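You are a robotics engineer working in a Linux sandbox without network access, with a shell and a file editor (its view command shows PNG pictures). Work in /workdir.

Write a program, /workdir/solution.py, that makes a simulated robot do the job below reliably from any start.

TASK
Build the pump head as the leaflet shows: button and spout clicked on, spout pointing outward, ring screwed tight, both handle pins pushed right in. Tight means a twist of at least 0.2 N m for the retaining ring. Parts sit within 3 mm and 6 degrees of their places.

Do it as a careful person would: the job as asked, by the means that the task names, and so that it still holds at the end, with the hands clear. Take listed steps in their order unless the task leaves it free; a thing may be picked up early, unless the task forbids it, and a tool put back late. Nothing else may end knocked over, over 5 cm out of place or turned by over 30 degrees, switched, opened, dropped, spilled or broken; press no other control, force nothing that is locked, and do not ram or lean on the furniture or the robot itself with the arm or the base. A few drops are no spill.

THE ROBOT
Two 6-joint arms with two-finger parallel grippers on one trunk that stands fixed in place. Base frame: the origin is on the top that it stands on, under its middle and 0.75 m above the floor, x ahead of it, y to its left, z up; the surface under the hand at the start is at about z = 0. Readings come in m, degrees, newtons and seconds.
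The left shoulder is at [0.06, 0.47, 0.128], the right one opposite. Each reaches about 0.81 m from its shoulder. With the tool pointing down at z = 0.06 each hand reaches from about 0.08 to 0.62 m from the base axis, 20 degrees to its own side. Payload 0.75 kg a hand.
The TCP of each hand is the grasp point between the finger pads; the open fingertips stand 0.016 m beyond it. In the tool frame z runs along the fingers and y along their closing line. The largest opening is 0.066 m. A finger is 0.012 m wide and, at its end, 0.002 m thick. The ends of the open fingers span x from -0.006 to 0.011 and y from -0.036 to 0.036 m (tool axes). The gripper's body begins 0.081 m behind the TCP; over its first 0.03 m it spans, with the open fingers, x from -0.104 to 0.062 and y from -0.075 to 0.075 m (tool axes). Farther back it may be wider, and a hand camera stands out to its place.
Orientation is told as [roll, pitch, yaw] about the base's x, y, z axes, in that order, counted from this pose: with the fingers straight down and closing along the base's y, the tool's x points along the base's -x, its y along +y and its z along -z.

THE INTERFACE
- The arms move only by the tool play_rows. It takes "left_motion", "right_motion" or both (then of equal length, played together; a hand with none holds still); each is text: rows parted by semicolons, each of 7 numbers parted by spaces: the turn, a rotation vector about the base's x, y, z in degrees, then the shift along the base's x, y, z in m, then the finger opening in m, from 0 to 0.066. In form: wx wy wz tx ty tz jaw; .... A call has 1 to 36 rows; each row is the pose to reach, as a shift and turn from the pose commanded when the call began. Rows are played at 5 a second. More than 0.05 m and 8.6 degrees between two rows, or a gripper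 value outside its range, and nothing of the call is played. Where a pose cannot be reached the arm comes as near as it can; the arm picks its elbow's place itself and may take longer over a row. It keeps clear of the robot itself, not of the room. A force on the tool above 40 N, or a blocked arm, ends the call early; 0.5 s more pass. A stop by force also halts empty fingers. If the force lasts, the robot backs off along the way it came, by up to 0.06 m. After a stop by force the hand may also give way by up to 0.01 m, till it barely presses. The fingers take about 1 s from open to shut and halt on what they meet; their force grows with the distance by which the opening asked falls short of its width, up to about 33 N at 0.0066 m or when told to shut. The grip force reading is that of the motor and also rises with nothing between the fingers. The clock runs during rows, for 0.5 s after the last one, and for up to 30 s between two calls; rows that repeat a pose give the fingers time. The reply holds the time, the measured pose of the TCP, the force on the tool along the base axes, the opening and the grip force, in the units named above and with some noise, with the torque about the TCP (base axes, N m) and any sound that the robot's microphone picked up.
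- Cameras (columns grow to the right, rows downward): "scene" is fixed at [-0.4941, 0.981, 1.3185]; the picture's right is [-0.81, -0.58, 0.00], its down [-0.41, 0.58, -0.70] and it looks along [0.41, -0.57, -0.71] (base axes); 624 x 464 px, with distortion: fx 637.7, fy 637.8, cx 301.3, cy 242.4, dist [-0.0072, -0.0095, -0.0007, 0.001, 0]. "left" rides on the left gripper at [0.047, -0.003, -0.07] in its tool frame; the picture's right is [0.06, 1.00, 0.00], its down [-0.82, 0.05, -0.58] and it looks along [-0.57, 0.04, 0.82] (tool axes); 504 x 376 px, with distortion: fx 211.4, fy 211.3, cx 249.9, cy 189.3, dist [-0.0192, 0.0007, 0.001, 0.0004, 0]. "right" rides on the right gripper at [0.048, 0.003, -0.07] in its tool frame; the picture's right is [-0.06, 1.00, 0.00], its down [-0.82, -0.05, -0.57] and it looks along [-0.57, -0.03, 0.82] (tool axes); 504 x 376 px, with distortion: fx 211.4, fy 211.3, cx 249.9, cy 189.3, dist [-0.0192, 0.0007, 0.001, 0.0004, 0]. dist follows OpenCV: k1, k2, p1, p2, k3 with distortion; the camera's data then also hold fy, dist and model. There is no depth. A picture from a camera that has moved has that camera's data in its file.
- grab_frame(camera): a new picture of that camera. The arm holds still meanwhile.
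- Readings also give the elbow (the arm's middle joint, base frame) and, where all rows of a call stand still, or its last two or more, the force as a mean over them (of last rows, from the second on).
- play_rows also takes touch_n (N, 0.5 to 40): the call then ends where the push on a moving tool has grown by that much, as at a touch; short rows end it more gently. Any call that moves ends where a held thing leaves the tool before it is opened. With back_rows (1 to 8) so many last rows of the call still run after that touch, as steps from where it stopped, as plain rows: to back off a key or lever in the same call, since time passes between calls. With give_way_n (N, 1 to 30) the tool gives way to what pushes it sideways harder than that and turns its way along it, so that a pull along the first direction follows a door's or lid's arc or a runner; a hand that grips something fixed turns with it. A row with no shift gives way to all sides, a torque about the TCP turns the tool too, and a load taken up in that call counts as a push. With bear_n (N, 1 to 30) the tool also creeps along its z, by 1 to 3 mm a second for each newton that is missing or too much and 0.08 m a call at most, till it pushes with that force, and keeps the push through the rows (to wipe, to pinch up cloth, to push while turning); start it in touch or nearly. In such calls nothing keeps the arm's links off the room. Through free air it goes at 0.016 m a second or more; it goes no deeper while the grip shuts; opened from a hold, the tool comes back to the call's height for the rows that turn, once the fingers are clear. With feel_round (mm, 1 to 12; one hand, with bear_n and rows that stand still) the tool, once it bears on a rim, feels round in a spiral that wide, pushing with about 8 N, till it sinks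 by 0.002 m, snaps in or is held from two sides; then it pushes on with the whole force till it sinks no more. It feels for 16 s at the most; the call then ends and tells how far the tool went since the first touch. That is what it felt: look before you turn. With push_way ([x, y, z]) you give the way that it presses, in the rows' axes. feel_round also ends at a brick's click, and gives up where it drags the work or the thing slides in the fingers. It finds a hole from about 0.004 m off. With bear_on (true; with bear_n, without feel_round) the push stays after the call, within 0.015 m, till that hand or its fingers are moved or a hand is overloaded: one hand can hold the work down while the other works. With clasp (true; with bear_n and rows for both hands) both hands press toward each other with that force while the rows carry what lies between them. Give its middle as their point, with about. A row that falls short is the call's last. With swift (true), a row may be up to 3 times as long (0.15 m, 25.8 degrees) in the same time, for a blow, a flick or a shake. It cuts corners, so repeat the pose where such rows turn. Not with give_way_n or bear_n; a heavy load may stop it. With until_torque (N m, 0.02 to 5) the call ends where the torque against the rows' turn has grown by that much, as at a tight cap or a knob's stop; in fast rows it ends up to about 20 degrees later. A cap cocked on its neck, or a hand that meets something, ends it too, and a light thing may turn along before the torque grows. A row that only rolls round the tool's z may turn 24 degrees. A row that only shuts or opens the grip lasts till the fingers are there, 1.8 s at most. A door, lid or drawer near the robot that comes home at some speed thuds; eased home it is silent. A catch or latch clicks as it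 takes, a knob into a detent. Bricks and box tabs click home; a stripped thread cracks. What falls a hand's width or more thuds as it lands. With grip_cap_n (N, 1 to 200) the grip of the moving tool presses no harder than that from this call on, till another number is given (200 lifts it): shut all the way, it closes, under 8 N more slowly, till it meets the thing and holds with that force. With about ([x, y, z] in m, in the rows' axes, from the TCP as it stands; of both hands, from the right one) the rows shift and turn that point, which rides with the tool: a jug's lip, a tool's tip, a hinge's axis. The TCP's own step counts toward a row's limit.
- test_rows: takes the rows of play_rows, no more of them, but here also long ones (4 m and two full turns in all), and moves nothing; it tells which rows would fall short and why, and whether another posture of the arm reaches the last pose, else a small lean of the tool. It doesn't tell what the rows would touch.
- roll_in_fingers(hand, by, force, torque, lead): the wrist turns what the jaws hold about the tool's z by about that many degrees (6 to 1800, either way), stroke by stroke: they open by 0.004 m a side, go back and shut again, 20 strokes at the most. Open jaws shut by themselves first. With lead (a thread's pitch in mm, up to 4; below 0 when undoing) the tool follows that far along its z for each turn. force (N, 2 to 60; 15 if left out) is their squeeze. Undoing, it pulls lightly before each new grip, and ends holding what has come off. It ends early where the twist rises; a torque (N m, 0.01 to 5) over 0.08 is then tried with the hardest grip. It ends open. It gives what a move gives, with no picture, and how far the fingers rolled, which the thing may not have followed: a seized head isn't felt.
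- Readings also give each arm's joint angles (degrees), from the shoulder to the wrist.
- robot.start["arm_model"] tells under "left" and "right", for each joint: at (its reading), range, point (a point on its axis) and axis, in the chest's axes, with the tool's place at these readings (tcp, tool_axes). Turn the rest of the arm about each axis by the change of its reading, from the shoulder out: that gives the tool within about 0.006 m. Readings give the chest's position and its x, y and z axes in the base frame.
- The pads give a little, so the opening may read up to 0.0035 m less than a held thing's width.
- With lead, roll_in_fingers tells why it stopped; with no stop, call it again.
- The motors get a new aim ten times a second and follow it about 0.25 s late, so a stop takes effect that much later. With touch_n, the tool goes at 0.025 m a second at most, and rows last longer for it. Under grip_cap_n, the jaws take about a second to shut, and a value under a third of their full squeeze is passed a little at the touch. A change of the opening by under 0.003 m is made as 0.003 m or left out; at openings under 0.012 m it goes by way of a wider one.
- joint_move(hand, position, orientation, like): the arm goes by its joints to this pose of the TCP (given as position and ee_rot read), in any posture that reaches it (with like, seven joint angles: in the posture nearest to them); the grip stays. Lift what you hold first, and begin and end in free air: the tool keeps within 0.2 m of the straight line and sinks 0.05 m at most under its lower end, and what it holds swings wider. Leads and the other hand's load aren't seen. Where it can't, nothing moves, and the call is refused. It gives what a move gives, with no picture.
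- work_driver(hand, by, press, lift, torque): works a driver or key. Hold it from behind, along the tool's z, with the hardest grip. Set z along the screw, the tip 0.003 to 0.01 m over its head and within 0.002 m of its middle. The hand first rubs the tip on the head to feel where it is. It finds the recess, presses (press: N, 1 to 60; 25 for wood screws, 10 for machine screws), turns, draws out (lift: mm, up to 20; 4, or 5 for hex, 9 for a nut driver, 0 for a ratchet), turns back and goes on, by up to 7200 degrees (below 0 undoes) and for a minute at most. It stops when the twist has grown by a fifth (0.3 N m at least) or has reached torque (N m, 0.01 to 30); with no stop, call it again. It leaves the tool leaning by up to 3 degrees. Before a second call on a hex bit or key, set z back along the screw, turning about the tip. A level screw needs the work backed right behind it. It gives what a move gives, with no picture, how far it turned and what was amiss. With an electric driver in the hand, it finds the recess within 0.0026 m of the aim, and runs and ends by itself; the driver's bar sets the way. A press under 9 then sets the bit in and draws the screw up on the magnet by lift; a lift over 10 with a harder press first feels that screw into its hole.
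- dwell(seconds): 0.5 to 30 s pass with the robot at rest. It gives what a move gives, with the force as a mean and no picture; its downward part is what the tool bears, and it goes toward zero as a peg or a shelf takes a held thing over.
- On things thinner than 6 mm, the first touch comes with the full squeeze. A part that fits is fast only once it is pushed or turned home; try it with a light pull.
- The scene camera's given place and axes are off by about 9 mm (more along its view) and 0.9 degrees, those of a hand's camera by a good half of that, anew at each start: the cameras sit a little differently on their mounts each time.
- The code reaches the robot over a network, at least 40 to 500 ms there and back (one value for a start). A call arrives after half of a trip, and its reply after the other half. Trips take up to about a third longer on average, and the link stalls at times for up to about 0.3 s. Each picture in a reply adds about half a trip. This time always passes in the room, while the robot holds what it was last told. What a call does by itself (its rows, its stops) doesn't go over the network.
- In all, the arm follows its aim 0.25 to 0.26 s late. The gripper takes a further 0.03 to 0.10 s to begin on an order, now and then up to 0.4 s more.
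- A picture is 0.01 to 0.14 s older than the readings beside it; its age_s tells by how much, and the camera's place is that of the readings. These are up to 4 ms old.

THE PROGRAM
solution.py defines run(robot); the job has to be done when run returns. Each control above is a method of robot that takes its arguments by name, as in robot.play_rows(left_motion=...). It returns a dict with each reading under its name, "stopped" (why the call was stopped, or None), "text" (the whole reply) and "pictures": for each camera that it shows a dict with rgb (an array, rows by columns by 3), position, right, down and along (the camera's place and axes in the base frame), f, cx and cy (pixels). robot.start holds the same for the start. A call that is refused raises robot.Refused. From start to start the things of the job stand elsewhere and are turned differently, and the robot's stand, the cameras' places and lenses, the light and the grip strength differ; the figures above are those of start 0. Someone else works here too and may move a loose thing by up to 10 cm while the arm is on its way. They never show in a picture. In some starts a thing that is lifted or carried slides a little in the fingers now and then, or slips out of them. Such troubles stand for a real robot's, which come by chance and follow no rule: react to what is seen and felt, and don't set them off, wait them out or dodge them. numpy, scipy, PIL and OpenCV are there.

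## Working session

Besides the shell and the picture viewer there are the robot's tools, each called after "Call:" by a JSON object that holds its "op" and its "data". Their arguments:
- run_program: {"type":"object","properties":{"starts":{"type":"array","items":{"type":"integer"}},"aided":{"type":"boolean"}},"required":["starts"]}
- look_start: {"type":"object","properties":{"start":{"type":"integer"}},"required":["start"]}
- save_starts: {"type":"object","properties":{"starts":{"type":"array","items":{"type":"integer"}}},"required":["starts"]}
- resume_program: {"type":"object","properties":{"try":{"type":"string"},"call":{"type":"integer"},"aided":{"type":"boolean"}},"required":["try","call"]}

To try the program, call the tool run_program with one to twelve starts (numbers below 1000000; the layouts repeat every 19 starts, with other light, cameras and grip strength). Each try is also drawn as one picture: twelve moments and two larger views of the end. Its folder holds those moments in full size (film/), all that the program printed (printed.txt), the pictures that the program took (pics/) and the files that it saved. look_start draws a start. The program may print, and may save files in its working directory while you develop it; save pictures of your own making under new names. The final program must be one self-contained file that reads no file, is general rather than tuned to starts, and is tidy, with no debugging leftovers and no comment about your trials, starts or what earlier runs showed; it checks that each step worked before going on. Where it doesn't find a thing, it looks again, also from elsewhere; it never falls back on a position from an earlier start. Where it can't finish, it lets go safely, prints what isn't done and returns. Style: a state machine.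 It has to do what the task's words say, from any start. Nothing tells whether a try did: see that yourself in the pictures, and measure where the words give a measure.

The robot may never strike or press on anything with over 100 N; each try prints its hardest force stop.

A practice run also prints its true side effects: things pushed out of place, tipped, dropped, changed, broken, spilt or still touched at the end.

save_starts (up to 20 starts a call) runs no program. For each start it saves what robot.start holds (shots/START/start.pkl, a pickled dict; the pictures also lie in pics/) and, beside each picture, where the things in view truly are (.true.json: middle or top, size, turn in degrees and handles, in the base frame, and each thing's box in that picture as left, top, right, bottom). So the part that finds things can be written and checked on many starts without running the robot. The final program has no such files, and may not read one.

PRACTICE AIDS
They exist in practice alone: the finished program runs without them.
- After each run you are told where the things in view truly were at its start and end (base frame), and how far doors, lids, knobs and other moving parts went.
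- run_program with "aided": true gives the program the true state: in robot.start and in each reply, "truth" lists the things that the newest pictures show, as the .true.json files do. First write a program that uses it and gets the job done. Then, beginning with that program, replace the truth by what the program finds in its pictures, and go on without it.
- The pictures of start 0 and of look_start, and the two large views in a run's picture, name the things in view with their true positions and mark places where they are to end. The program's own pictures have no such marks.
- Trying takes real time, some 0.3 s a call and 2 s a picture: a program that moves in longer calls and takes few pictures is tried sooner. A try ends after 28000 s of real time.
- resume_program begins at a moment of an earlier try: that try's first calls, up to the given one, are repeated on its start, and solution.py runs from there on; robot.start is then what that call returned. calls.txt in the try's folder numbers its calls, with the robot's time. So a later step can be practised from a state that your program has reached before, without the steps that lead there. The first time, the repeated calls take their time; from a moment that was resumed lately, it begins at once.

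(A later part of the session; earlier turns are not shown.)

```bash
cd /workdir; cat src/70_arm.py src/75_grips.py
```

```text
# ------------------------------------------------------------------------------------------- the arms

OPEN = 66
STIFFNESS = np.array([165, 265, 280, 52, 120, 20])            # N m for each radian that a joint is held back
JOINT_SETS = [3, 4, 5], [0, 3, 4, 5], [0, 2, 3, 4, 5], [0, 1, 3, 4, 5], [0, 1, 2, 3, 4, 5]   # the finest first


class Trouble(Exception):
    """A step did not go as it should."""


class Lost(Trouble):
    """A thing is not where it was thought to be."""

    def __init__(self, thing):
        super().__init__(f'the {thing.kind} is not where it was')
        thing.lost = True


class Arm(Eye):
    """A soft arm. Its joints rest below their aim and stick, so each aim has to lead its joint."""

    def __init__(self, robot, name):
        super().__init__(name, robot.start)
        self.robot, self.other = robot, None
        self.load = self.grip = None                         # the thing in the hand and the grip on it
        self.taken = self.held = None                        # the grip's site in the tool's frame, when last sure and now
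        self.asked, self.aim, self.clicks = OPEN, None, 0
        self.way_out = None                                  # while the hand is in a tight place: the pose to leave by
        self.read(robot.start)

    def read(self, reply):
        self.q = backward(self.side, read_pose(reply, self.name))
        self.opening = reply[self.name + '_gripper_width'] / MM
        self.force = np.array(reply.get(self.name + '_mean force') or reply[self.name + '_contact_force'])
        self.torque = np.array(reply[self.name + '_torque'])

    def pose(self):
        return self.tool(self.q)

    def point(self):
        """The load's pose in the tool's frame."""
        return self.held @ inverse(self.grip.site)

    def dots(self):
        """Dots on the hand and its load."""
        dots = apply(self.pose(), hand_dots(round(self.opening)))
        return np.vstack([dots, apply(self.pose() @ self.point(), self.load.shape.dots[::5])]) if self.load else dots

    def load_box(self):
        """The box round the load in the tool's frame, in millimetres."""
        if self.load:
            corners = apply(self.point(), self.load.shape.corners) / MM
            return np.array([corners.min(0), corners.max(0)])

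    def look(self, camera=None):
        """A new view, from where the joints put the camera or from where it is known to be."""
        view = self.view(self.robot.grab_frame(camera=self.name)['pictures'][self.name], self.opening)
        view.camera = camera or view.camera
        beside = hand(round(self.other.opening)).triangles(inverse(view.camera.value) @ self.other.pose())
        view.cover(np.vstack([view.covers, beside]))
        return view

    # ---- reach

    def readings(self, M):
        """The joint readings at which the tool truly stands at one or many poses, and their room in degrees."""
        q = backward(self.side, M)
        q = 2 * q - self.true_joints(q)
        return q, np.minimum(q - LOWEST, HIGHEST - q) / DEG

    def joints(self, M):
        q, room = self.readings(M)
        return q if (room > 0).all() else None

    def strain(self, M):
        """How awkward one or many poses are, from 0 up; endless if out of reach."""
        q, room = self.readings(M)
        near_ends = ramp(room, np.array([4, 5, 35, 30, 15, 25]), 0) @ [2, 1, 3, 1, 1, 1]
        return np.where((room > [1, 1, 12, 2, 2, 2]).all(-1), near_ends + 0.5 * levers(q)[..., 1], np.inf)

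    def raised(self, M, height):
        """The joint readings for the pose M, lifted till fingers and load are above a height, and leant if need be."""
        lowest = apply(M, np.vstack([TIP_Z * EZ, *([box_corners(self.load_box())] if self.load else [])]) * MM)[:, 2].min()
        outward = unit((M[:3, 3] - SHOULDER * [1, self.side, 1]) * [1, 1, 0])
        for lean in (0, 8, 16, 25, 35):
            q = self.joints(nudge(M, np.r_[EZ * max(0, height * MM - lowest), np.cross(outward, EZ) * lean * DEG]))
            if q is not None:
                return q

    # ---- orders

    def lead(self, q, way):
        """How far the aim has to lie from q to move each joint one way (-1 or 1), or to leave it at rest (0)."""
        load = levers(q)
        sag = np.array([0, 0.16, 0, 0, 0, 0]) + load * [0, 1.7, 0.47, 0.31, 0.16, 0]
        stick = np.array([0.13, 0.47, 0.38, 0.13, 0.2, 0.14]) + abs(load) * [0, 0.94, 0, 0, 0, 0]
        return (way * stick - sag) * DEG

    def home(self, q):
        """Goes to some joint readings by an absolute order, after which the aim is known exactly."""
        aim = q + self.lead(q, 0)
        M = forward(self.side, aim)
        angles = Rotation.from_matrix(M[:3, :3] @ DOWN[:3, :3]).as_euler('xyz', degrees=True)
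        self.note(self.robot.joint_move(hand=self.name, position=M[:3, 3].tolist(), orientation=angles.tolist()), aim)

    def rows(self, aims):
        start = forward(self.side, self.aim)
        steps = [gap(forward(self.side, q), start) for q in aims]
        return ';'.join('%.4f %.4f %.4f %.6f %.6f %.6f %.4f' % (*d[3:] / DEG, *d[:3], self.asked * MM) for d in steps)

    def play(self, aims, opening=None, others=None, **options):
        """Sends the aims as rows of one call, with the other arm's if there are any."""
        self.asked = self.asked if opening is None else min(opening, OPEN)
        orders = {self: aims, self.other: others} if others else {self: aims}
        reply = self.robot.play_rows(**{arm.name + '_motion': arm.rows(a) for arm, a in orders.items()}, **options)
        self.other.read(reply)
        for arm, a in orders.items():
            arm.note(reply, a[-1])
        self.clicks += len(re.findall('snap|click', reply['text']))
        if self.load and ('left the tool' in str(reply['stopped']) or self.opening < 0.4 * self.grip.width):
            raise Lost(self.drop())
        if reply['stopped']:
            raise Trouble(f"the {self.name} arm was stopped: {reply['stopped']}")

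    def note(self, reply, aim):
        self.read(reply)
        if reply['stopped']:
            self.aim = self.q.copy()
        elif re.search('out of reach|f[ae]ll short', reply['text']):
            self.aim = self.q + self.lead(self.q, 0)
        else:
            self.aim = np.array(aim)

    def drop(self):
        """Notes that the load has left the hand, and where; returns it."""
        thing, self.load = self.load, None
        thing.value = self.pose() @ self.point()
        return thing

    # ---- moves

    def step(self, change, rows=1):
        """Moves the joints by a small change and leaves them at rest."""
        q, way = self.q, ways(change)
        aims = [q + change * k / rows + self.lead(q, way) for k in [*range(rows + 1), rows, rows]]
        self.play(aims + [q + change + self.lead(q, 0)])

    def settle(self, goal, tolerance, point=np.eye(4), tries=8):
        """Steps till a pose that rides with the tool is at the goal, within a tolerance along the goal's axes."""
        scale = np.kron(np.eye(2), goal[:3, :3].T) / (UNITS * tolerance)[:, None]
        extra = np.zeros(6)
        for _ in range(tries):
            miss = scale @ gap(goal, self.pose() @ point)
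            if abs(miss).max() < 1:
                return
            slopes = scale @ jacobian(self.side, self.true_joints(self.q), point)
            for joints in JOINT_SETS:
                change = np.zeros(6)
                change[joints] = np.linalg.lstsq(slopes[:, joints], miss, rcond=None)[0]
                if abs(miss - slopes @ change).max() < 0.75:
                    break
            if abs(change).max() > 12 * DEG:
                raise Trouble(f'the {self.name} arm is far from its goal')
            before = self.q
            self.step(change + extra * ways(change), 1 + int(abs(change).max() / (2 * DEG)))
            stuck = (change != 0) & (abs(self.q - before) < 0.04 * DEG)
            extra = np.where(stuck, np.minimum(extra + 0.07 * DEG, 0.3 * DEG), 0)

    def follow(self, path, opening=None, **options):
        """Plays a path of joint readings and leaves the joints at rest."""
        path = np.array([self.q, *path])
        way = ways(np.diff(path, axis=0))
        aims = [q + self.lead(q, w) for q, w in zip([*path, path[-1], path[-1]], [way[0], *way, way[-1], 0])]
        for part in np.array_split(aims, (len(aims) + 13) // 14):
            self.play(part, opening, **options)

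    def swing(self, *corners, opening=None):
        """Goes through some joint readings, from each to the next on the shortest way of the joints."""
        self.follow(joint_path([self.q, *corners]), opening, swift=True)

    def line(self, M, opening=None, speed=15):
        """Goes to the pose M on a straight line, by up to speed mm a row."""
        start = self.pose()
        d = gap(M, start)
        rows = int(1.3 * max(np.linalg.norm(d[:3]) / MM / speed, np.linalg.norm(d[3:]) / DEG / 5)) + 1
        path, room = self.readings(np.array([nudge(start, d * f) for f in eased(rows)]))
        if not (room > -0.8).all():
            raise Trouble(f'the {self.name} arm cannot reach there')
        self.follow(path, opening)

    def leave(self):
        """Goes straight out of a tight place."""
        M, self.way_out = self.way_out, None
        self.line(M, speed=8)

    def pushing(self, force, point):
        """Aims that build up a force (N, base axes) at a pose that rides with the tool, and keep it a while."""
        q, slopes = self.q, jacobian(self.side, self.true_joints(self.q), point)
        way = ways(np.linalg.solve(slopes, np.r_[unit(force) * 2 * MM, 0, 0, 0]))
        return [q + self.lead(q, way) + slopes[:3].T @ force / STIFFNESS * min(1, k / 5) for k in range(8)]

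    def easing(self):
        """Aims that take all push off the tool."""
        return list(np.linspace(self.aim, self.q + self.lead(self.q, 0), 4)[1:])

    def fingers(self, opening):
        """Moves the fingers alone."""
        self.play([self.aim] * 3, opening)


def ways(change):
    return np.clip(change / (0.02 * DEG), -1, 1)


def joint_path(corners):
    """The rows of joint readings on a way through some corners, slower at each of them."""
    path = []
    for a, b in zip(corners, corners[1:]):
        turned = np.abs(b - a) / DEG
        if turned.max() > 0.01:
            rows = int(max(turned @ [0.21, 0.21, 0.17, 0.08, 0.08, 0], turned.sum() / 11)) + 2
            path += [a + (b - a) * f for f in eased(rows)]
    return path or corners[-1:]


def eased(n):
    """n fractions of a way, with a soft start and a soft end."""
    t = np.arange(1, n + 1) / n
    return t - 0.6 * np.sin(2 * np.pi * t) / (2 * np.pi)
# ---------------------------------------------------------------------------------------------- grips

PAD_X, TIP_Z = 2.5, 16                                       # the middle and the end of the pads in the tool's frame
SPINS = np.arange(0, 360, 15)


class Grip:
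    """A way to take a part: the pads close on a site whose z is a cylinder's axis, and reach past it by a depth."""

    def __init__(self, site, width, depth, spin=0, pitch=0, pad=PAD_X):
        self.site, self.width = site @ turn(EZ, spin), width
        self.held = shift(pad, 0, TIP_Z - depth) @ inverse(turn(EY, pitch) @ DOWN)       # the site in the tool's frame
        self.tool = self.site @ inverse(self.held)                                       # the tool in the part's frame
        self.wide = np.clip(width + 9, 13.5, OPEN)


def grips(site, width, depth, pitches=(0, 10, 20), spins=SPINS):
    """Families of grips, pitched either way; those of one family differ only by a turn about the site's axis."""
    pitches = sorted({sign * pitch for pitch in pitches for sign in (1, -1)} - {-180})
    return [[Grip(site, width, depth, spin, pitch) for spin in spins] for pitch in pitches]


def singly(families):
    return [[grip] for family in families for grip in family]


def flanks(site, width, depth, spin=90, pitches=(90,)):
    """Grips from the flat sides of the spout."""
    return singly(grips(site, width, depth, pitches, [side + a for side in (spin, spin + 180) for a in (0, -12, 12)]))


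FITTING = {                                                  # grips with which a part can go to its place
    'housing': grips(shift(z=50), 53.6, 3.5),
    'pump': grips(shift(z=60), 59.8, 6),
    'valve': grips(shift(z=29), 9.8, 4, (0, 10, 20, 30)),
    'spring': grips(shift(z=29), 23, 4, (0, 10, 20, 30)),
    'bellows': grips(shift(z=42.5), 11, 3.3),
    'button': grips(shift(z=11), 40, 5),
    'ring': grips(shift(z=11), 59.8, 6),
    'spout': singly(grips(shift(z=27), 16.8, 5, spins=(0, 180))),
    'handle': singly(grips(shift(-69.9, 0, 8), 12.6, 4.5, spins=(90, 270))),
    'pin': grips(shift(z=31), 12.6, 3, (65, 78, 90)),
}
SHIFTING = {                                                 # grips with which it can be laid elsewhere or passed on
    'valve': grips(shift(z=5), 5.2, 2.3, (65, 90, 115, 180)) + grips(shift(z=26), 9.8, 3, (45, 75, 105)),
    'spring': grips(shift(z=7), 23, 4, (65, 90, 115)) + grips(shift(z=27), 23, 4, (45,)),
    'bellows': grips(shift(z=14), 47.8, 5, (65, 90, 115, 160, 180)) + grips(shift(z=28), 47.8, 4, (0, 30, 40, 48, 54)),
    'button': grips(shift(z=8), 41, 4, (135, 155, 180)) + grips(shift(z=11), 40, 4, (30, 40, 50)),
    'ring': grips(shift(z=8), 59.8, 4, (135, 155, 180)) + grips(shift(z=11), 59.8, 4, (30, 40, 50)),
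    'spout': sum((flanks(shift(x, 0, 26.8) @ ON_SIDE, 8.6, 2.7) for x in (19, 26, 31)), [])
             + flanks(shift(45, 0, 15) @ turn(EY, -19), 8.6, 2.7) + flanks(shift(z=5), 9.4, 3)
             + flanks(shift(z=17.5) @ ON_SIDE, 35, 3),
    'handle': singly(grips(shift(-69.9, 0, 8), 12.6, 4, (35, 50), (90, 270)))
              + singly(sum((grips(shift(-30, y, 8), 12.6, 4, (0, 20, 40), (0, 180)) for y in (47.7, -47.7)), [])),
    'pin': grips(shift(z=31), 12.6, 4, (0, 45)) + grips(shift(z=7), 4.4, 2, (65, 90, 115, 180)),
}


def box_gap(points, box):
    return np.maximum(box[0] - points, points - box[1]).max(1)


def box_corners(box):
    return np.array(list(itertools.product(*box.T)))


def clearance(M, dots, shut, opened, load=None, mat=0):
    """How many mm the hand at pose M, its fingers between two openings, keeps from the mat and from some dots."""
    boxes = [*HAND_BOXES] + ([] if load is None else [load])
    tips = box_corners(np.array([(-2, -opened / 2 - 2, TIP_Z), (8, opened / 2 + 2, TIP_Z)]))
    least = apply(M, np.vstack([tips, *map(box_corners, boxes)]) * MM)[:, 2].min() / MM - mat
    points = apply(inverse(M), dots) / MM
    x, y, back = points[:, 0], abs(points[:, 1]), TIP_Z - points[:, 2]
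    fingers = np.max([-back, back - 97, 0.94 * (-2 - 0.36 * back - x), x - 8 - 0.2 * back,
                      0.92 * (y - opened / 2 - 2 - 0.43 * back), shut / 2 + 0.1 * back - y], 0)
    return min(gaps.min(initial=least) for gaps in [fingers] + [box_gap(points, box) for box in boxes])


def cramped(M, dots, grip, opened, mat=0):
    """The cost of the lack of room for a grip; endless if the hand would run into something."""
    room = clearance(M, dots, grip.width, opened, mat=mat)
    return 2 * ramp(room, 7, 0) ** 2 + 3 * ramp(room, 0.5, -1) if room > -1 else np.inf
```

```bash
cd /workdir; cat src/80_bench.py src/82_plans.py
```

```text
# ------------------------------------------------------------------------------------------ the bench

SURVEY = [(0, 220, 200, -120, 15), (15, 200, 240, -30, -10), (40, 280, 240, 0, -10), (70, 440, 240, -30, -10),
          (65, 420, 220, 50, 0), (40, 360, 220, -70, 10), (25, 250, 200, 100, 15)]
PARK = 5, 240, 240
SAFE_HEIGHT = 85                                             # above everything that may stand on the mat
LARGE = ['tray', 'housing', 'handle', 'ring', 'button', 'bellows']
SMALL = ['valve', 'pin', 'pin', 'spout', 'spring']


def lookouts(tilts, distances):
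    """Tool poses from which the hand's camera looks at the origin."""
    to_tool = DOWN @ turn(EY, 15) @ shift(-47, 0, 70)
    return np.array([turn(EZ, around) @ turn(EY, tilt) @ shift(z=away) @ turn(EZ, roll) @ to_tool
                     for around in range(0, 360, 20) for tilt in tilts for away in distances
                     for roll in (0, 35, -35, 180, 145, -145)])


OVERLOOKS = lookouts((25, 40), (240, 280))


class Bench:
    """The two arms and the things before them."""

    def __init__(self, robot):
        self.robot = robot
        self.arms = left, right = [Arm(robot, name) for name in SIDES]
        left.other, right.other = right, left
        self.things = [Thing(kind) for kind in LARGE + SMALL]
        self.pump, self.fitted = self.thing('housing'), {}   # the fitted parts, with their poses in the housing
        self.part = None                                     # the part whose turn it is
        self.ground, self.scenery = np.ones(PLAN.shape[:2], np.uint8), np.zeros((0, 3))

    def thing(self, kind):
        return next((t for t in self.things if t.kind == kind), None)

    def holder(self, thing):
        return next((arm for arm in self.arms if arm.load and arm.load is thing), None)

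    def free_arms(self):
        return [arm for arm in self.arms if not arm.load]

    def standing(self):
        return [t for t in self.things if not t.lost and not self.holder(t)]

    def join(self, thing, M):
        """Counts a part as one with the housing from now on, at a pose in the housing's frame."""
        self.things.remove(thing)
        self.fitted[thing] = M
        self.reshape()

    def single_out(self, thing):
        """Counts a fitted part as a thing of its own again."""
        thing.value = self.pump.value @ self.fitted.pop(thing)
        self.things.append(thing)
        self.reshape()

    def reshape(self):
        outer = [(t.shape, M) for t, M in self.fitted.items() if t.kind not in ('valve', 'spring')]
        self.pump.shape = SHAPES['housing'].joined(outer)

    def obstacles(self, near=None, but=None):
        """Dots on all that a hand has to keep clear of; dense only about one place, if one is given."""
        dots = np.vstack([t.dots() for t in self.standing() if t is not but] + [self.scenery[:0]])
        if near is None:
            return np.vstack([dots[::5], self.scenery])
        away = np.linalg.norm(dots[:, :2] - near[:2], axis=1)
        scenery = self.scenery[np.linalg.norm(self.scenery[:, :2] - near[:2], axis=1) < 0.3]
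        return np.vstack([dots[away < 0.07], dots[(away >= 0.07) & (away < 0.3)][::8], scenery])

    # ---- looking

    def sweep(self, arm):
        """Views of an arm's half of the bench; the arm begins and ends parked."""
        views = []
        for place in SURVEY:
            arm.swing(arm.joints(polar(arm.side, *place)))
            views.append(arm.look())
        arm.swing(arm.joints(polar(arm.side, *PARK)))
        return views

    def take_stock(self):
        """Looks the bench over with both hand cameras, finds how the arms are off and where the things lie."""
        views = []
        for arm in self.arms:
            arm.home(arm.joints(polar(arm.side, *PARK)))
        for arm in self.arms:
            own = [arm.view(self.robot.start['pictures'][arm.name], OPEN)] + self.sweep(arm)
            arm.find_mount(own)
            views += own
        line_up(views)
        for kinds, reaches in ((LARGE, (6, 4, 3)), (SMALL, (3, 2))):
            for thing in (t for t in self.things if t.kind in kinds):
                self.locate(thing, views)
                if thing.kind == 'tray':
                    self.ground = open_ground(views, self.standing())
            bundle(views, self.standing(), reaches)
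        self.ground = open_ground(views, self.standing())
        self.scenery = scenery(self.ground)

    def locate(self, thing, views, within=np.inf, hints=()):
        """Looks for a lost thing in some views, within a distance of where it was."""
        near = np.linalg.norm(PLAN - thing.centre()[:2], axis=2) < within
        found = find(thing, views, self.standing(), cv2.erode(self.ground, disc(0.01)) * near, hints)
        if found and found.score > 0.2:
            thing.value, thing.score, thing.lost = found.value, found.score, False

    def overlook(self, place, count):
        """Views of a place from above, from several sides, by the free hand that is best placed for it."""
        poses, views = pose(p=place * [1, 1, 0]) @ OVERLOOKS, []
        arm = min(self.free_arms(), key=lambda arm: np.percentile(arm.strain(poses).clip(0, 9), 20))
        self.park(arm.other)
        dots = np.vstack([self.obstacles(), arm.other.dots()])
        cameras, costs = (poses @ arm.mount.value)[:, :3, 3], arm.strain(poses)
        for _ in range(count):
            _, k = cheapest(costs, lambda k: 0 if clearance(poses[k], dots, OPEN, OPEN) > 15 else np.inf)
            if k is not None:
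                self.travel(arm, poses[k], OPEN)
                views.append(arm.look())
                costs = costs + 4 * ramp(np.linalg.norm(cameras - cameras[k], axis=1), 0.2, 0)
        return views

    def fit(self, thing, views, reach=12, turns=(0, -6, 6, -12, 12)):
        """Fits a thing to some views near where it was; raises Lost if it is not there."""
        for arm in self.arms:
            if arm.load and arm.load is not thing:
                arm.load.value = arm.pose() @ arm.point()
        before, sights = thing.value, sights_of(thing, views, [t for t in self.things if not t.lost])
        if sights and self.holder(thing):
            slide(sights, [before], grid(*[(min(reach, 6), 1)] * 3) * MM)
            adjust(sights, [tie(thing, thing.value.copy(), [3, 3, 3, 1.5, 1.5, 1.5])], (4, 2, 2))
        elif sights:
            upright = thing.kind in ROUND and abs(before[2, 2]) > 0.9
            slide(sights, [thing.spun(a) for a in turns[:1 if upright else None]],
                  grid((reach, 1), (reach, 1), (0, 1)) * MM)
            adjust(sights, [thing.resting()], (4, 2, 2))
        if not shown(thing, sights):
            thing.value = before
            raise Lost(thing)

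    def fit_load(self, arm, view):
        """Finds how the load sits in the fingers."""
        held = Node(arm.taken)
        sights = [Sight(view, arm.load.shape, held, inverse(arm.grip.site), 0.3, fixed(arm.mount))]
        adjust(sights, [tie(held, arm.taken, [0.7, 0.3, 0.7, 1, 1.5, 1.5])], (4, 2, 2))
        arm.held, steady = held.value, mean_score(sights)
        slide(sights, [nudge(arm.taken, np.r_[0, 0, 0, EY * a * DEG]) for a in range(-24, 25, 6)],
              grid((6, 1), (0, 1), (6, 1)) * MM)
        adjust(sights, [tie(held, arm.taken, [1.5, 0.3, 1.5, 1, 10, 3])], (4, 2, 2))
        if mean_score(sights) > steady + 0.05:
            arm.held = arm.taken = held.value
        arm.load.value = arm.pose() @ arm.point()

    # ---- moving

    def travel(self, arm, M, opening=None, floor=SAFE_HEIGHT):
        """Takes the hand to a pose; on a long way the fingers and the load keep above a height."""
        goal, load = arm.joints(M), arm.load_box()
        if goal is None:
            raise Trouble(f'the {arm.name} arm cannot reach there')
        dots = np.vstack([self.obstacles(), arm.other.dots()])
        widths = min(arm.opening, opening or OPEN), max(arm.opening, opening or 0)

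        def room(q):
            return clearance(arm.tool(q), dots, *widths, load)

        needed = min(14, room(arm.q) - 1, room(goal) - 1)
        floor *= np.linalg.norm(gap(M, arm.pose())[:2]) > 0.04
        for height in (h for h in (0, 40, SAFE_HEIGHT, 105, 130, 160, 200, 240) if h >= floor):
            corners = [arm.raised(arm.pose(), height), arm.raised(M, height), goal]
            if all(q is not None for q in corners):
                path = joint_path([arm.q] + corners)
                if all(room(q) >= needed and room((q + r) / 2) >= needed for q, r in zip(path, [arm.q] + path)):
                    return arm.swing(*corners, opening=opening)
        raise Trouble(f'the {arm.name} arm finds no clear way')

    def park(self, arm):
        """Takes an arm out of the other one's way."""
        M = polar(arm.side, *PARK) @ shift(z=100 if arm.load else 0)
        if distance(arm.pose(), M) > 40:
            self.travel(arm, M)


def shown(thing, sights):
    """Whether the pictures show a thing's edges and paints where it is thought to be."""
    paints = [np.zeros(1)]
    for sight, others in covering(sights) if sights else []:
        shape, M, view = sight.shape, sight.pose(), sight.view
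        points = apply(M, shape.dots[shape.few])
        seen = view.shows(points, [shape.triangles(M)] + others)
        columns, rows = view.project(points[seen]).round().astype(int).T
        paints.append(view.paints()[rows, columns, shape.paint[shape.dot_face[shape.few[seen]]]] / 255)
    thing.score, thing.paint = mean_score(sights), np.concatenate(paints).mean()
    return thing.score > 0.22 and thing.paint > 0.35


def scenery(ground):
    """Dots on the robot's column and on a slope, as steep as the leaflet, that rises over all unknown ground."""
    depth = cv2.distanceTransform(1 - ground, cv2.DIST_L2, 3)[::5, ::5] * CELL
    k = (depth > 0) & (depth < 0.15) & (PLAN[::5, ::5, 0] > -0.08)
    column = [circle(np.interp(z, (0.065, 0.12), (0.05, 0.02)), 16) + z * EZ for z in np.arange(0, 0.4, 0.015)]
    return np.vstack([np.c_[PLAN[::5, ::5][k], 0.02 + 1.5 * depth[k]], *column])
# ------------------------------------------------------------------------------------------- planning

Fit = collections.namedtuple('Fit', 'seats entry stages tolerance')
FITS = {   # a part's seats in the housing; how far out along its axis it enters and is fed to; how well it is aimed
    'valve': Fit([shift(z=14)], 12, [4], [0.6, 0.6, 1, 1.5, 1.5, 30]),
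    'spring': Fit([shift(z=20)], 9, [3], [0.8, 0.8, 1, 1.5, 1.5, 30]),
    'bellows': Fit([shift(z=20)], 34, [28, 15, 1.5], [0.5, 0.5, 1, 0.7, 0.7, 30]),
    'button': Fit([shift(z=58)], 8, [2], [0.5, 0.5, 1, 1, 1, 30]),
    'ring': Fit([shift(z=52)], 10, [0.5], [0.5, 0.5, 1, 0.6, 0.6, 30]),
    'spout': Fit([shift(64.2, 0, 18.9)], 11, [6], [0.4, 0.4, 1, 1, 1, 1]),
    'handle': Fit([shift(-4, 0, 27.7)], 16.5, [13, 5, 0.5], [1, 0.4, 1, 0.6, 0.6, 0.5]),
    'pin': Fit([shift(0, s * 30, 35.3) @ turn(EX, -s * 90) for s in (1, -1)], 24, [20, 13, 7], [0.4, 0.4, 1, 1, 1, 30]),
}
APPROACH = shift(12, 0, -50)                                 # from a grip to the pose at which its thing is looked at
MIDDLE = np.array([0.27, 0, 0])                              # where both hands work with ease
STANCES = np.array([pose(p=MIDDLE + spot) @ turn(EZ, yaw)
                    for spot in grid((0.17, 0.02), (0.21, 0.02), (0, 1)) for yaw in range(0, 360, 30)])
MEETINGS = np.array([pose(p=MIDDLE + spot + EZ * z) @ turn(EZ, yaw) @ turn(EX, roll) @ turn(EY, pitch)
                     for spot in grid((0.1, 0.1), (0.1, 0.1), (0, 1)) for z in (0.09, 0.14, 0.2, 0.3)
                     for yaw, roll, pitch in grid((40, 20), (15, 15), (20, 20))])
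LOOKOUTS = lookouts((30, 42, 54, 66), (140, 165, 200, 245, 300))
PIN_HEAD = shift(z=35)

Route = collections.namedtuple('Route', 'cost arm grip tool first meeting')        # first: the other hand's grip, if any
Option = collections.namedtuple('Option', 'cost arm grip tool above seat route')   # poses in the housing's frame


def effort(arm, M):
    """The cost of one or many tool poses: the arm's strain and the tool's lean."""
    lean = np.arccos(np.clip(-M[..., 2, 2], -1, 1)) / DEG
    return arm.strain(M) + np.where(lean < 56, (lean / 25) ** 2, np.inf)


def price(option, stances):
    """The cost of an option with the pump at one or many poses."""
    return option.cost + effort(option.arm, stances @ option.tool) + 0.3 * option.arm.strain(stances @ option.above)


class Planner(Bench):
    """Chooses hands, grips and places."""

    def takings(self, thing, families):
        """For each free arm and each family of grips, the easiest way to take a thing where it lies."""
        dots = self.obstacles(thing.centre(), thing)
        for arm, family in itertools.product(self.free_arms(), families):
            tools = thing.value @ np.array([grip.tool for grip in family])
            cost, k = cheapest(effort(arm, tools) + 0.3 * arm.strain(tools @ APPROACH),
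                               lambda k: cramped(tools[k], dots, family[k], family[k].wide))
            if k is not None:
                yield Route(cost, arm, family[k], family[k].tool, None, None)

    def holds(self, thing, families):
        """The ways to have a thing in a hand with a grip of some families, the easiest first."""
        arm = self.holder(thing)
        if arm:
            return [Route(0, arm, arm.grip, inverse(arm.point()), None, None) for f in families if arm.grip in f]
        return sorted(self.takings(thing, families), key=first)

    def passing(self, giving, grips):
        """The easiest way for the other hand to take a part over with one of some grips, or None."""
        giver, taker, dots = giving.arm, giving.arm.other, self.obstacles()
        fingers, best = apply(giving.tool, hand_dots(round(giving.grip.width + 6))), None
        for grip in grips:
            a, b = giving.tool[:3, 2], grip.tool[:3, 2]
            room = min(clearance(grip.tool @ back, fingers, grip.width, grip.wide, mat=-1000)
                       for back in (np.eye(4), APPROACH)) if angle(a, b) > 70 else 0
            least = 4 + giving.cost + 3 * ramp(room, 8, 2) + (angle(b, -EZ) / 25) ** 2
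            if room > 2 and (best is None or least < best.cost - 1):
                across = unit(b - a) * giver.side
                up = unit(np.cross(across, np.cross(0.01 * giving.tool[:3, 0] - a - b, across)))
                X = MEETINGS @ inverse(pose(np.c_[np.cross(across, up), across, up], grip.site[:3, 3]))
                hands = (giver, X @ giving.tool), (taker, X @ grip.tool), (taker, X @ grip.tool @ APPROACH)
                over_pump = ramp(np.linalg.norm(X[:, :2, 3] - self.pump.value[:2, 3], axis=1), 0.13, 0.06)
                cost, k = cheapest(sum(arm.strain(M) for arm, M in hands) + 6 * X[:, 2, 3] + over_pump, lambda k: max(
                    0 if clearance(M[k], dots, 0, OPEN) > 25 else np.inf for _, M in hands))
                if k is not None and (best is None or least + cost < best.cost):
                    best = Route(least + cost, taker, grip, grip.tool, giving.grip, X[k])
        return best

    def free_seats(self, kind):
        return [seat for seat in FITS[kind].seats
                if all(t.kind != kind or distance(M, seat) > 30 for t, M in self.fitted.items())]

    def fittings(self, thing):
        """The options for bringing a part to a free seat: at once, or else by way of the other hand."""
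        options = self.seatings(thing, self.holds(thing, FITTING[thing.kind]))
        if all(option.cost + (angle(option.tool[:3, 2], -EZ) / 25) ** 2 > 3 for option in options):
            givings = self.holds(thing, SHIFTING[thing.kind] + FITTING[thing.kind])
            for family in FITTING[thing.kind]:
                routes = filter(None, (self.passing(giving, family) for giving in givings))
                options += self.seatings(thing, sorted(itertools.islice(routes, 4), key=first)[:2])
        return options

    def seatings(self, thing, routes):
        fit, options, spins = FITS[thing.kind], [], SPINS if thing.kind in ROUND else [0]
        for route, seat, spin in itertools.product(routes, self.free_seats(thing.kind), spins):
            seat = seat @ turn(EZ, spin)
            tool, outside = seat @ shift(z=fit.stages[-1]) @ route.tool, seat @ shift(z=fit.entry + 9)
            if tool[2, 2] < -0.55:
                cost = route.cost / 2 + cramped(tool, self.pump.shape.dots, route.grip, route.grip.width + 4)
                above = shift(z=SAFE_HEIGHT + 6 - outside[2, 3] / MM) @ outside @ route.tool
                options.append(Option(cost, route.arm, route.grip, tool, above, seat, route))
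        return [option for option in options if option.cost < np.inf]

    def pokings(self, arm, seat):
        """The options for pushing on the head of a pin with an edge of the shut fingers."""
        head, options = seat @ PIN_HEAD, []
        for swing, lean, (spin, x) in itertools.product(range(-30, 31, 15), (30, 40, 50), ((0, 7.9), (180, -1.9))):
            edge = shift(x, 0, TIP_Z)
            tool = (pose(p=head[:3, 3]) @ turn(EZ, heading(head[:3, 2]) + swing) @ turn(EY, lean) @ turn(EZ, spin)
                    @ DOWN @ inverse(edge))
            above = pose(p=0.03 * head[:3, 2] + 0.05 * EZ) @ tool
            options.append(Option((swing / 30) ** 2 + (50 - lean) / 30, arm, Grip(edge, 0, 0), tool, above, seat, None))
        return options

    def easiest(self, options):
        """The cost of the best of some options with the pump where it stands, and that option."""
        def hindrance(k):
            option = options[k]
            M = self.pump.value @ option.tool
            tight = 0.5 * cramped(M, self.obstacles(M[:3, 3], self.pump), option.grip, option.grip.width + 4)
            return tight + (0.5 * max(0, self.lookout_for(option)[0] - 1.6) if option.route and tight < np.inf else 0)

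        cost, k = cheapest(np.array([price(option, self.pump.value) for option in options]), hindrance)
        return cost, None if k is None else options[k]

    def crowding(self, stances):
        """The cost of places for the pump that are out of the way or near other things."""
        dots, spots = self.obstacles(but=self.pump), stances[:, :2, 3]
        room = 118 if any(t.kind == 'ring' for t in self.fitted) else 90
        gaps = [cKDTree(dots[dots[:, 2] > low * MM, :2]).query(spots)[0] / MM - radius
                for low, radius in ((0, 60), (8.5, 80), (24, room), (120, 135))]
        return np.sum(((spots - MIDDLE[:2]) / 0.13) ** 2, 1) + 2 * ramp(np.min(gaps, 0), 12, -25), np.min(gaps[:2], 0)

    def pump_move(self, teams):
        """A better place for the pump, if moving it is worth while: arm, grip and goal; else None.

        Each team lists roles that have to be filled at once, and each role lists its options."""
        stances = np.vstack([[self.pump.value], STANCES])
        costs, gaps = self.crowding(stances)
        stances, costs = (x[np.r_[True, gaps[1:] > 5]] for x in (stances, costs))
        staying = costs[0] + 2 * min(sum(self.easiest(role)[0] for role in team) for team in teams)
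        costs = costs + 2 * np.min([sum(functools.reduce(np.minimum, (price(o, stances) for o in role), np.inf + costs)
                                        for role in team) for team in teams], 0)
        families = FITTING['pump' if any(t.kind == 'ring' for t in self.fitted) else 'housing']
        routes, best = list(self.takings(self.pump, singly(families))), (staying - 2.5, None)
        for route in routes:
            total = costs + 0.25 * (route.cost + effort(route.arm, stances @ route.tool))
            total += 2 * np.linalg.norm(stances[:, :3, 3] - self.pump.value[:3, 3], axis=1)
            best = min(best, (total.min(), (route.arm, route.grip, stances[total.argmin()])), key=first)
        return best[1]

    def lookout_for(self, option):
        """The cost of the pose from which the other hand best sees a part about to enter its seat, and that pose."""
        part, watcher, around = self.part.shape, option.arm.other, self.pump.dots()
        goal = self.pump.value @ option.seat @ shift(z=FITS[self.part.kind].entry + 2.5)
        M, target = goal @ option.route.tool, apply(goal, part.centre * [0, 0, 0.5])
        around = around[np.linalg.norm(around - target, axis=1) < 0.02 + part.radius]
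        marks = np.vstack([apply(goal, part.dots[part.few]), around[np.linspace(0, len(around) - 1, 140).astype(int)]])
        covers = np.vstack([hand(round(option.grip.width)).triangles(M), part.triangles(goal),
                            self.pump.shape.triangles(self.pump.value)])
        worker = [apply(N, hand_dots(OPEN)) for N in (M, self.pump.value @ option.tool, self.pump.value @ option.above)]
        dots = np.vstack([self.obstacles(target), *worker])
        poses = pose(p=target) @ LOOKOUTS
        cameras = (poses @ watcher.mount.value)[:, :3, 3]

        def unseen(k):
            if clearance(poses[k], dots, OPEN, OPEN) < 12:
                return np.inf
            seen = (~hidden(marks - cameras[k], covers - cameras[k])).reshape(2, -1).mean(1)
            return -0.7 * np.log(np.clip(seen / 0.35, 0.01, 1)).sum()

        blur = np.linalg.norm(cameras - target, axis=1) / (0.4 + abs(unit(cameras - target) @ M[:3, 1]))
        cost, k = cheapest(0.3 * watcher.strain(poses) + np.log(blur / 0.1), unseen)
        return cost, None if k is None else poses[k]

    def free_spot(self, arm):
        """A pose in which to lay the load on the bare mat, tilted as it is held, where it is easy to take again."""
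        M, shape, dots = arm.pose() @ arm.point(), arm.load.shape, self.obstacles()
        M[:3, 3] -= apply(M, shape.centre) * [1, 1, 0] + apply(M, shape.corners)[:, 2].min() * EZ
        steps = grid((0.15, 0.03), (0.21, 0.03), (0, 1))
        spots = MIDDLE + 0.15 * arm.side * EY + steps
        free = cKDTree(dots[:, :2]).query(spots[:, :2])[0] - shape.radius
        costs = np.sum((steps / 0.12) ** 2, 1) + 10 * ramp(free, 0.05, 0) + arm.strain(np.array([pose(DOWN[:3, :3], p) for p in spots]))
        goals = np.array([pose(p=spot) @ turn(EZ, yaw) @ M for spot in spots for yaw in range(0, 360, 30)])
        tools = goals @ inverse(arm.point())
        _, k = cheapest(np.repeat(costs, 12) + arm.strain(tools), lambda k: cramped(tools[k], dots, arm.grip, OPEN, -100))
        if k is None:
            raise Trouble(f'there is no free spot for the {arm.load.kind}')
        return goals[k]
```

```bash
cd /workdir; cat src/85_hands.py src/88_fitting.py src/90_job.py
```

```text
# ------------------------------------------------------------------------------- taking and setting down

class Hands(Planner):
    """Takes, passes and sets down things."""

    def take(self, arm, thing, grip):
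        """Looks at a thing from close by and closes the fingers on it, on the bench or in the other hand."""
        giver, views = self.holder(thing), []
        if not giver:
            self.park(arm.other)
        for back, reach in ((APPROACH, 25), (shift(z=-22), 4)):
            M = thing.value @ grip.tool @ back
            arm.line(M) if views else self.travel(arm, M, grip.wide)
            views.append(arm.look())
            self.fit(thing, views, reach)
            if thing.kind in ROUND:                          # no picture tells how it is turned about its axis
                thing.value = thing.value @ turn(EZ, gap(inverse(thing.value) @ M, grip.tool)[5] / DEG)
        M, tray = thing.value @ grip.tool, self.thing('tray')
        if not giver and not tray.lost and cv2.dilate(footprint(tray), disc(0.02))[cells(M[:3, 3])]:
            self.fit(tray, views, 4, [0])
        if clearance(M, self.obstacles(M[:3, 3], thing), grip.width, grip.wide, mat=-5) < -2:
            raise Trouble(f'there is no room for this grip on the {thing.kind}')
        arm.way_out = M @ shift(z=-35)
        arm.settle(M @ shift(z=-14), [1.2, 1, 3, 2, 2, 3], tries=3)
        arm.line(M, speed=5)
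        arm.settle(M, [1, 1, 0.8, 2, 2, 3], tries=4)
        self.grasp(arm, thing, grip)
        miss = gap(inverse(arm.pose()) @ thing.value @ grip.site, grip.held)
        arm.load, arm.grip, arm.way_out = thing, grip, None
        arm.taken = arm.held = nudge(grip.held, miss * [1, 0, 1, 0, 1, 0])
        if giver:
            self.let_go(giver, 6)
        else:
            arm.line(shift(z=9 if thing is self.pump else 22) @ arm.pose(), speed=6)
        self.fit_load(arm, arm.look())

    def grasp(self, arm, thing, grip):
        """Shuts the fingers and checks that they meet the thing's width."""
        arm.fingers(0)
        if abs(arm.opening + 1.3 - grip.width) > 3:
            raise Trouble(f'the fingers closed to {arm.opening:.1f} mm on the {thing.kind}')

    def let_go(self, arm, wider=8):
        """Opens the fingers and draws them back."""
        if arm.load:
            arm.drop()
        arm.way_out = arm.pose() @ shift(z=-30)
        arm.fingers(arm.opening + 1.5 + wider)
        arm.leave()

    def set_down(self, arm, goal):
        """Stands the load on the mat."""
        self.travel(arm, shift(z=9) @ goal @ inverse(arm.point()), floor=0 if arm.load is self.pump else 40)
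        self.fit_load(arm, arm.look())
        arm.line(shift(z=-1.5) @ goal @ inverse(arm.point()), speed=4)
        self.let_go(arm)

    def hand_over(self, thing, route):
        """Passes a part to the other hand, which takes it with another grip."""
        giver = route.arm.other
        self.park(route.arm)
        self.travel(giver, route.meeting @ inverse(giver.point()))
        self.fit_load(giver, giver.look())
        self.take(route.arm, thing, route.grip)
# ------------------------------------------------------------------------------------- fitting the parts

PUSHES = 10, 16, 22                                          # N, tried in turn on a part that clicks
PINCHES = 8, 14, 20, 26
SCREW_PUSH = 18                                              # N; it keeps the housing from turning on the mat
TIGHT = 0.33                                                 # N m as read, with the wrist's own friction


class Fitter(Hands):
    """While one hand fits a part, the other looks on from the side."""

    def tool_at(self, arm, seat, out=0):
        """The tool's pose when the load is some millimetres out of a seat."""
        return self.pump.value @ seat @ shift(z=out) @ inverse(arm.point())

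    def off(self, thing, seat):
        """How far a thing is from a seat, in mm and degrees along the seat's axes."""
        return gap(inverse(self.pump.value @ seat) @ thing.value, np.eye(4)) / UNITS

    def post(self, option):
        """Posts the other hand to watch the load go to its seat, and squares the two hands' views of the pump."""
        arm, own = option.arm, option.arm.look()
        self.fit_load(arm, own)
        self.fit(self.pump, [own], 25)
        _, M = self.lookout_for(option)
        if M is None:
            raise Trouble(f'the {arm.other.name} hand finds no place to look on')
        self.travel(arm.other, M, OPEN)
        seen, far = self.pump.value, arm.other.look()
        self.fit(self.pump, [far], 10, turns=(0, -3, 3))
        far.camera.value = pose(p=seen[:3, 3] - self.pump.value[:3, 3]) @ far.camera.value
        self.pump.value, self.lookout = seen, far.camera
        self.watch(arm)

    def watch(self, arm, reach=3):
        """Finds the load and the housing in the pictures of both hands at once."""
        pump, own, far = self.pump, arm.look(), arm.other.look(self.lookout)
        self.fit_load(arm, own)
        site, cameras = Node(arm.pose() @ arm.held), {own: fixed(own.camera), far: self.lookout}
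        fixture = [Sight(view, pump.shape, pump, camera=camera) for view, camera in cameras.items()]
        load = [Sight(view, arm.load.shape, site, inverse(arm.grip.site), 0, camera) for view, camera in cameras.items()]
        slide(fixture + load, [pump.spun(a * reach) for a in (0, -1, 1)], grid((reach, 1), (reach, 1), (0, 1)) * MM)
        load[0].weight, load[1].weight = 0.3, 1
        adjust(fixture + load, [pump.resting(), tie(site, arm.held, [1, 0.4, 1, 1.5, 4, 2], Node(arm.pose(), False)),
                                tie(self.lookout, arm.other.camera(far.q), [3, 3, 3, 0.7, 0.7, 0.7])], (4, 3, 2))
        if mean_score(fixture) < 0.22:
            raise Lost(pump)
        arm.taken = arm.held = inverse(arm.pose()) @ site.value
        arm.load.value = arm.pose() @ arm.point()
        self.scores = [s.score for s in fixture + load]
        return own, far

    def offer(self, arm, seat, tolerance):
        """Holds the load at a pose in the housing's frame, till the pictures agree."""
        for _ in range(4):
            arm.settle(self.pump.value @ seat, tolerance, arm.point())
            self.watch(arm)
            if (abs(self.off(arm.load, seat)) < 1.3 * np.array(tolerance)).all():
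                return

    def feed(self, arm, seat, stages):
        """Feeds the load toward its seat, stage by stage; returns whether it went all the way."""
        for out in stages:
            arm.line(self.tool_at(arm, seat, out), speed=2.5)
            self.watch(arm, 4)
            if self.off(arm.load, seat)[2] > out + 2.4:
                return False
        return True

    def press_home(self, arm, seat, clicks):
        """Pushes the load harder and harder till it clicks; returns whether it did."""
        arm.line(self.tool_at(arm, seat), speed=2)
        for force in PUSHES:
            if arm.clicks == clicks:
                arm.play(arm.pushing(-force * EZ, arm.point()))
        arm.play(arm.easing())
        return arm.clicks > clicks

    def measure(self, thing, seat, views):
        """How far a released part is from its seat; raises Lost if it is not near there."""
        self.fit(self.pump, views, 5, turns=(0, -3, 3))
        goal = self.pump.value @ seat
        sights = sights_of(thing, views, [self.pump])
        if sights:
            slide(sights, [goal], (grid((1, 1), (1, 1), (7, 1)) + 5 * EZ) * MM @ goal[:3, :3].T)
            adjust(sights, [tie(thing, inverse(self.pump.value) @ thing.value, [1.5, 1.5, 1.5, 3, 3, 3], fixed(self.pump))])
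        if not shown(thing, sights):
            raise Lost(thing)
        return self.off(thing, seat)

    def screw_stroke(self):
        """Takes the ring from above and turns it as far as the wrist goes, pressing down; returns whether it is tight."""
        grips = [Grip(shift(z=60), 59.8, 6, spin, pad=0) for spin in range(0, 360, 5)]

        def cost(option):
            arm, grip = option
            M = self.pump.value @ grip.tool
            return arm.strain(M) + np.nan_to_num(abs(arm.side * arm.readings(M)[0][5] / DEG - 160)) / 5

        arm, grip = min(itertools.product(self.arms, grips), key=cost)
        self.park(arm.other)
        M = self.pump.value @ grip.tool
        self.travel(arm, M @ shift(z=-26), OPEN)
        self.fit(self.pump, [arm.look()], 12, range(-60, 61, 6))
        M = pose(M[:3, :3], apply(self.pump.value, grip.tool[:3, 3]))
        arm.way_out = M @ shift(z=-30)
        arm.settle(M @ shift(z=-14), [1, 1, 3, 1, 1, 10], tries=3)
        arm.line(M, speed=5)
        arm.settle(M, [0.6, 0.6, 1, 0.5, 0.5, 10])
        self.grasp(arm, self.pump, grip)
        arm.play(arm.pushing(-SCREW_PUSH * EZ, np.eye(4)))
        twists = [0, 0]
        while arm.side * arm.aim[5] > -135 * DEG and min(twists[-2:]) < TIGHT:
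            arm.play([arm.aim - np.r_[np.zeros(5), arm.side * a * DEG] for a in (6, 12, 18, 24, 30, 30)])
            twists.append(arm.torque[2])
        arm.play(arm.easing())
        self.let_go(arm)
        self.twists = twists
        return min(twists[-2:]) >= TIGHT

    def pinch_teams(self):
        seats = FITS['pin'].seats
        return [[self.pokings(arm, seat) for arm, seat in zip(self.arms, order)] for order in (seats, seats[::-1])]

    def pinch_pins(self):
        """Pushes both pins in at once with the fingertips of both hands, so that each hand backs the other."""
        pokes = min(([self.easiest(role) for role in team] for team in self.pinch_teams()),
                    key=lambda team: sum(map(first, team)))
        if any(poke is None for _, poke in pokes):
            raise Trouble('the pins cannot be reached from both sides')
        pokes = [poke for _, poke in pokes]

        def tool(poke, out):
            pin = min(self.fitted.values(), key=lambda M: distance(M, poke.seat) + 99 * abs(M[2, 2]))
            return self.pump.value @ pose(p=poke.seat[:3, 2] * (distance(pin, poke.seat) + out) * MM) @ poke.tool

        self.park(self.arms[1])
        for poke in pokes:
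            self.travel(poke.arm, tool(poke, 20) @ shift(z=-15), 40)
            self.fit(self.pump, [poke.arm.look()], 20 if poke is pokes[0] else 6, (0, -3, 3))
            poke.arm.way_out, poke.arm.touch = poke.arm.pose(), tool(poke, -0.5)
            poke.arm.line(tool(poke, 7), 0)
            poke.arm.settle(tool(poke, 3), [1, 1, 1, 3, 3, 3])
        for arm in self.arms:
            arm.line(arm.touch, speed=2)
        left, right = self.arms
        clicks = left.clicks
        for force in PINCHES:
            if left.clicks < clicks + 2:
                aims = [p.arm.pushing(-force * (self.pump.value @ p.seat)[:3, 2], p.grip.site) for p in pokes]
                left.play(aims[0], others=aims[1])
                self.pinched = force, left.clicks - clicks, left.force, right.force
        left.play(left.easing(), others=right.easing())
        for arm in self.arms:
            arm.leave()
            arm.fingers(40)
# -------------------------------------------------------------------------------------- the state machine

STEPS = ['valve', 'spring', 'bellows', 'button', 'ring', 'screw', 'spout', 'handle', 'pin', 'pin', 'pinch']
WORDS = {'screw': 'the ring is not tight', 'pinch': 'the pins are not pushed right in'}
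MOST_TROUBLES = 8                                            # for one step


class Job(Fitter):
    """Each state does one thing, checks it and returns the next state. Any trouble leads to the state recover."""

    def __init__(self, robot):
        super().__init__(robot)
        self.steps, self.troubles = list(STEPS), 0
        self.option = self.lookout = None

    def advance(self, state):
        try:
            return state()
        except (Trouble, self.robot.Refused) as trouble:
            print(f'{state.__name__}: {trouble}')
            self.troubles += 1
            return self.recover if self.troubles <= MOST_TROUBLES else self.finish

    def done(self):
        self.steps, self.troubles = self.steps[1:], 0
        return self.choose

    def survey(self):
        self.take_stock()
        return self.choose

    def choose(self):
        """Decides from the facts what comes next."""
        if not self.steps:
            return self.finish
        self.part = self.thing(self.steps[0])
        if self.pump.lost or self.part and self.part.lost:
            return self.search
        return self.screw if self.steps[0] == 'screw' else self.arrange

    def search(self):
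        """Looks for a thing that is not where it was: first near there, then all over the bench."""
        thing = self.pump if self.pump.lost else self.part
        hints = [self.pump.value @ seat for seat in self.free_seats(thing.kind)] if thing is self.part else []
        thing.searches += 1
        if thing.searches % 3:
            self.locate(thing, self.overlook(thing.centre(), 3), 0.18, hints)
        if thing.lost:
            for arm in self.arms:
                self.park(arm)
            self.locate(thing, [view for arm in self.free_arms() for view in self.sweep(arm)], hints=hints)
        if thing.lost:
            raise Trouble(f'the {thing.kind} is nowhere to be seen')
        return self.choose

    def arrange(self):
        """Moves or turns the pump if the next step is hard to do where it stands."""
        move = self.pump_move([[self.fittings(self.part)]] if self.part else self.pinch_teams())
        if move:
            arm, grip, goal = move
            self.take(arm, self.pump, grip)
            self.set_down(arm, goal)
            self.fit(self.pump, [arm.look()])
        return self.fetch if self.part else self.pinch

    def fetch(self):
        """Gets the next part into a hand that can fit it."""
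        _, self.option = self.easiest(self.fittings(self.part))
        if not self.option:
            return self.relay
        route = self.option.route
        if not self.holder(self.part):
            self.take(route.arm.other if route.first else route.arm, self.part, route.first or route.grip)
            return self.fetch
        if route.first:
            self.hand_over(self.part, route)
            return self.fetch
        return self.insert

    def relay(self):
        """Lays a part that cannot be fitted from where it is in an easier place."""
        self.troubles += 1
        holds = self.holds(self.part, SHIFTING[self.part.kind] + FITTING[self.part.kind])
        if not holds or self.troubles > MOST_TROUBLES:
            self.part.lost = not self.holder(self.part)
            raise Trouble(f'no grip brings the {self.part.kind} to its place')
        arm = holds[0].arm
        if not arm.load:
            self.take(arm, self.part, holds[0].grip)
        self.set_down(arm, self.free_spot(arm))
        self.fit(self.part, [arm.look()])
        return self.choose

    def insert(self):
        """Brings the part over the pump, aims it under the other hand's eye and feeds it to its seat."""
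        arm, seat, kind = self.option.arm, self.option.seat, self.part.kind
        fit = FITS[kind]
        self.park(arm.other)
        self.travel(arm, self.pump.value @ self.option.above)
        self.post(self.option)
        arm.line(self.tool_at(arm, seat, fit.entry + 8), speed=8)
        arm.way_out, clicks = arm.pose(), arm.clicks
        self.watch(arm)
        for _ in range(5):
            arm.line(self.tool_at(arm, seat, fit.entry + 3), speed=4)
            self.offer(arm, seat @ shift(z=fit.entry + 2.5), fit.tolerance)
            if self.feed(arm, seat, fit.stages) or arm.clicks > clicks:
                break
        else:
            raise Trouble(f'the {kind} does not go in')
        if kind in ('button', 'spout') and not self.press_home(arm, seat, clicks):
            raise Trouble(f'the {kind} does not click')
        if kind == 'handle':
            arm.line(self.tool_at(arm, shift(x=6.5) @ seat, 0.3), speed=3)
        self.let_go(arm)
        return self.check

    def check(self):
        """Looks whether the released part sits in its seat."""
        arm, part = self.option.arm, self.part
        seat = shift(x=4 * (part.kind == 'handle')) @ self.option.seat
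        out = FITS['pin'].stages[-1] * (part.kind == 'pin')
        off = self.measure(part, seat @ shift(z=out), [arm.look(), arm.other.look(self.lookout)])
        self.offs = off
        if abs(off[:3]).max() > 3 + out / 2 or np.hypot(*off[3:5]) > 6:
            raise Trouble(f'the {part.kind} is not in its seat')
        self.join(part, seat @ shift(z=out + off[2]) if out else seat)
        return self.done()

    def screw(self):
        """Turns the ring by one stroke, then looks how far the housing has turned with it."""
        tight = self.screw_stroke()
        if not tight:
            self.strokes = getattr(self, 'strokes', 0) + 1
            if self.strokes > 5:
                raise Trouble('the ring does not get tight')
        else:
            self.fitted[next(t for t in self.fitted if t.kind == 'ring')] = shift(z=49)
            self.reshape()
            self.done()
        self.fit(self.pump, self.overlook(self.pump.centre(), 2), 10, range(0, 360, 6))
        return self.choose

    def pinch(self):
        """Pushes the pins home and looks how deep each of them is."""
        self.pinch_pins()
        views, outs = [arm.look() for arm in self.arms], []
        for seat in FITS['pin'].seats:
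            pin = min((t for t in self.fitted if t.kind == 'pin'), key=lambda t: distance(self.fitted[t], seat))
            self.single_out(pin)
            outs.append(self.measure(pin, seat, views)[2])
            self.join(pin, seat @ shift(z=max(outs[-1], 0)))
        self.offs = outs
        if max(outs) > 1.5:
            raise Trouble('a pin still stands out')
        return self.done()

    def recover(self):
        """Takes the hands out of tight places and makes sure of their aims."""
        for arm in self.arms:
            if arm.way_out is not None:
                arm.play(arm.easing())
                if not arm.load:
                    arm.fingers(max(arm.asked, arm.opening + 8))
                arm.leave()
            arm.home(arm.q)
        for arm in self.arms:
            if arm.load and (arm.load is self.pump or arm.load.lost):
                self.set_down(arm, self.free_spot(arm))
        return self.choose

    def finish(self):
        """Sets down what is held, takes the hands clear and tells what is not done."""
        for arm in self.arms:
            try:
                if arm.load:
                    self.set_down(arm, self.free_spot(arm))
                self.park(arm)
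            except (Trouble, self.robot.Refused) as trouble:
                print(f'finish: {trouble}')
        undone = [WORDS.get(step, f'the {step} is not fitted') for step in self.steps]
        print('Not done: ' + '; '.join(undone) if undone else 'The pump head is built.')


def run(robot):
    job = Job(robot)
    state = job.survey
    while state:
        state = job.advance(state)
```

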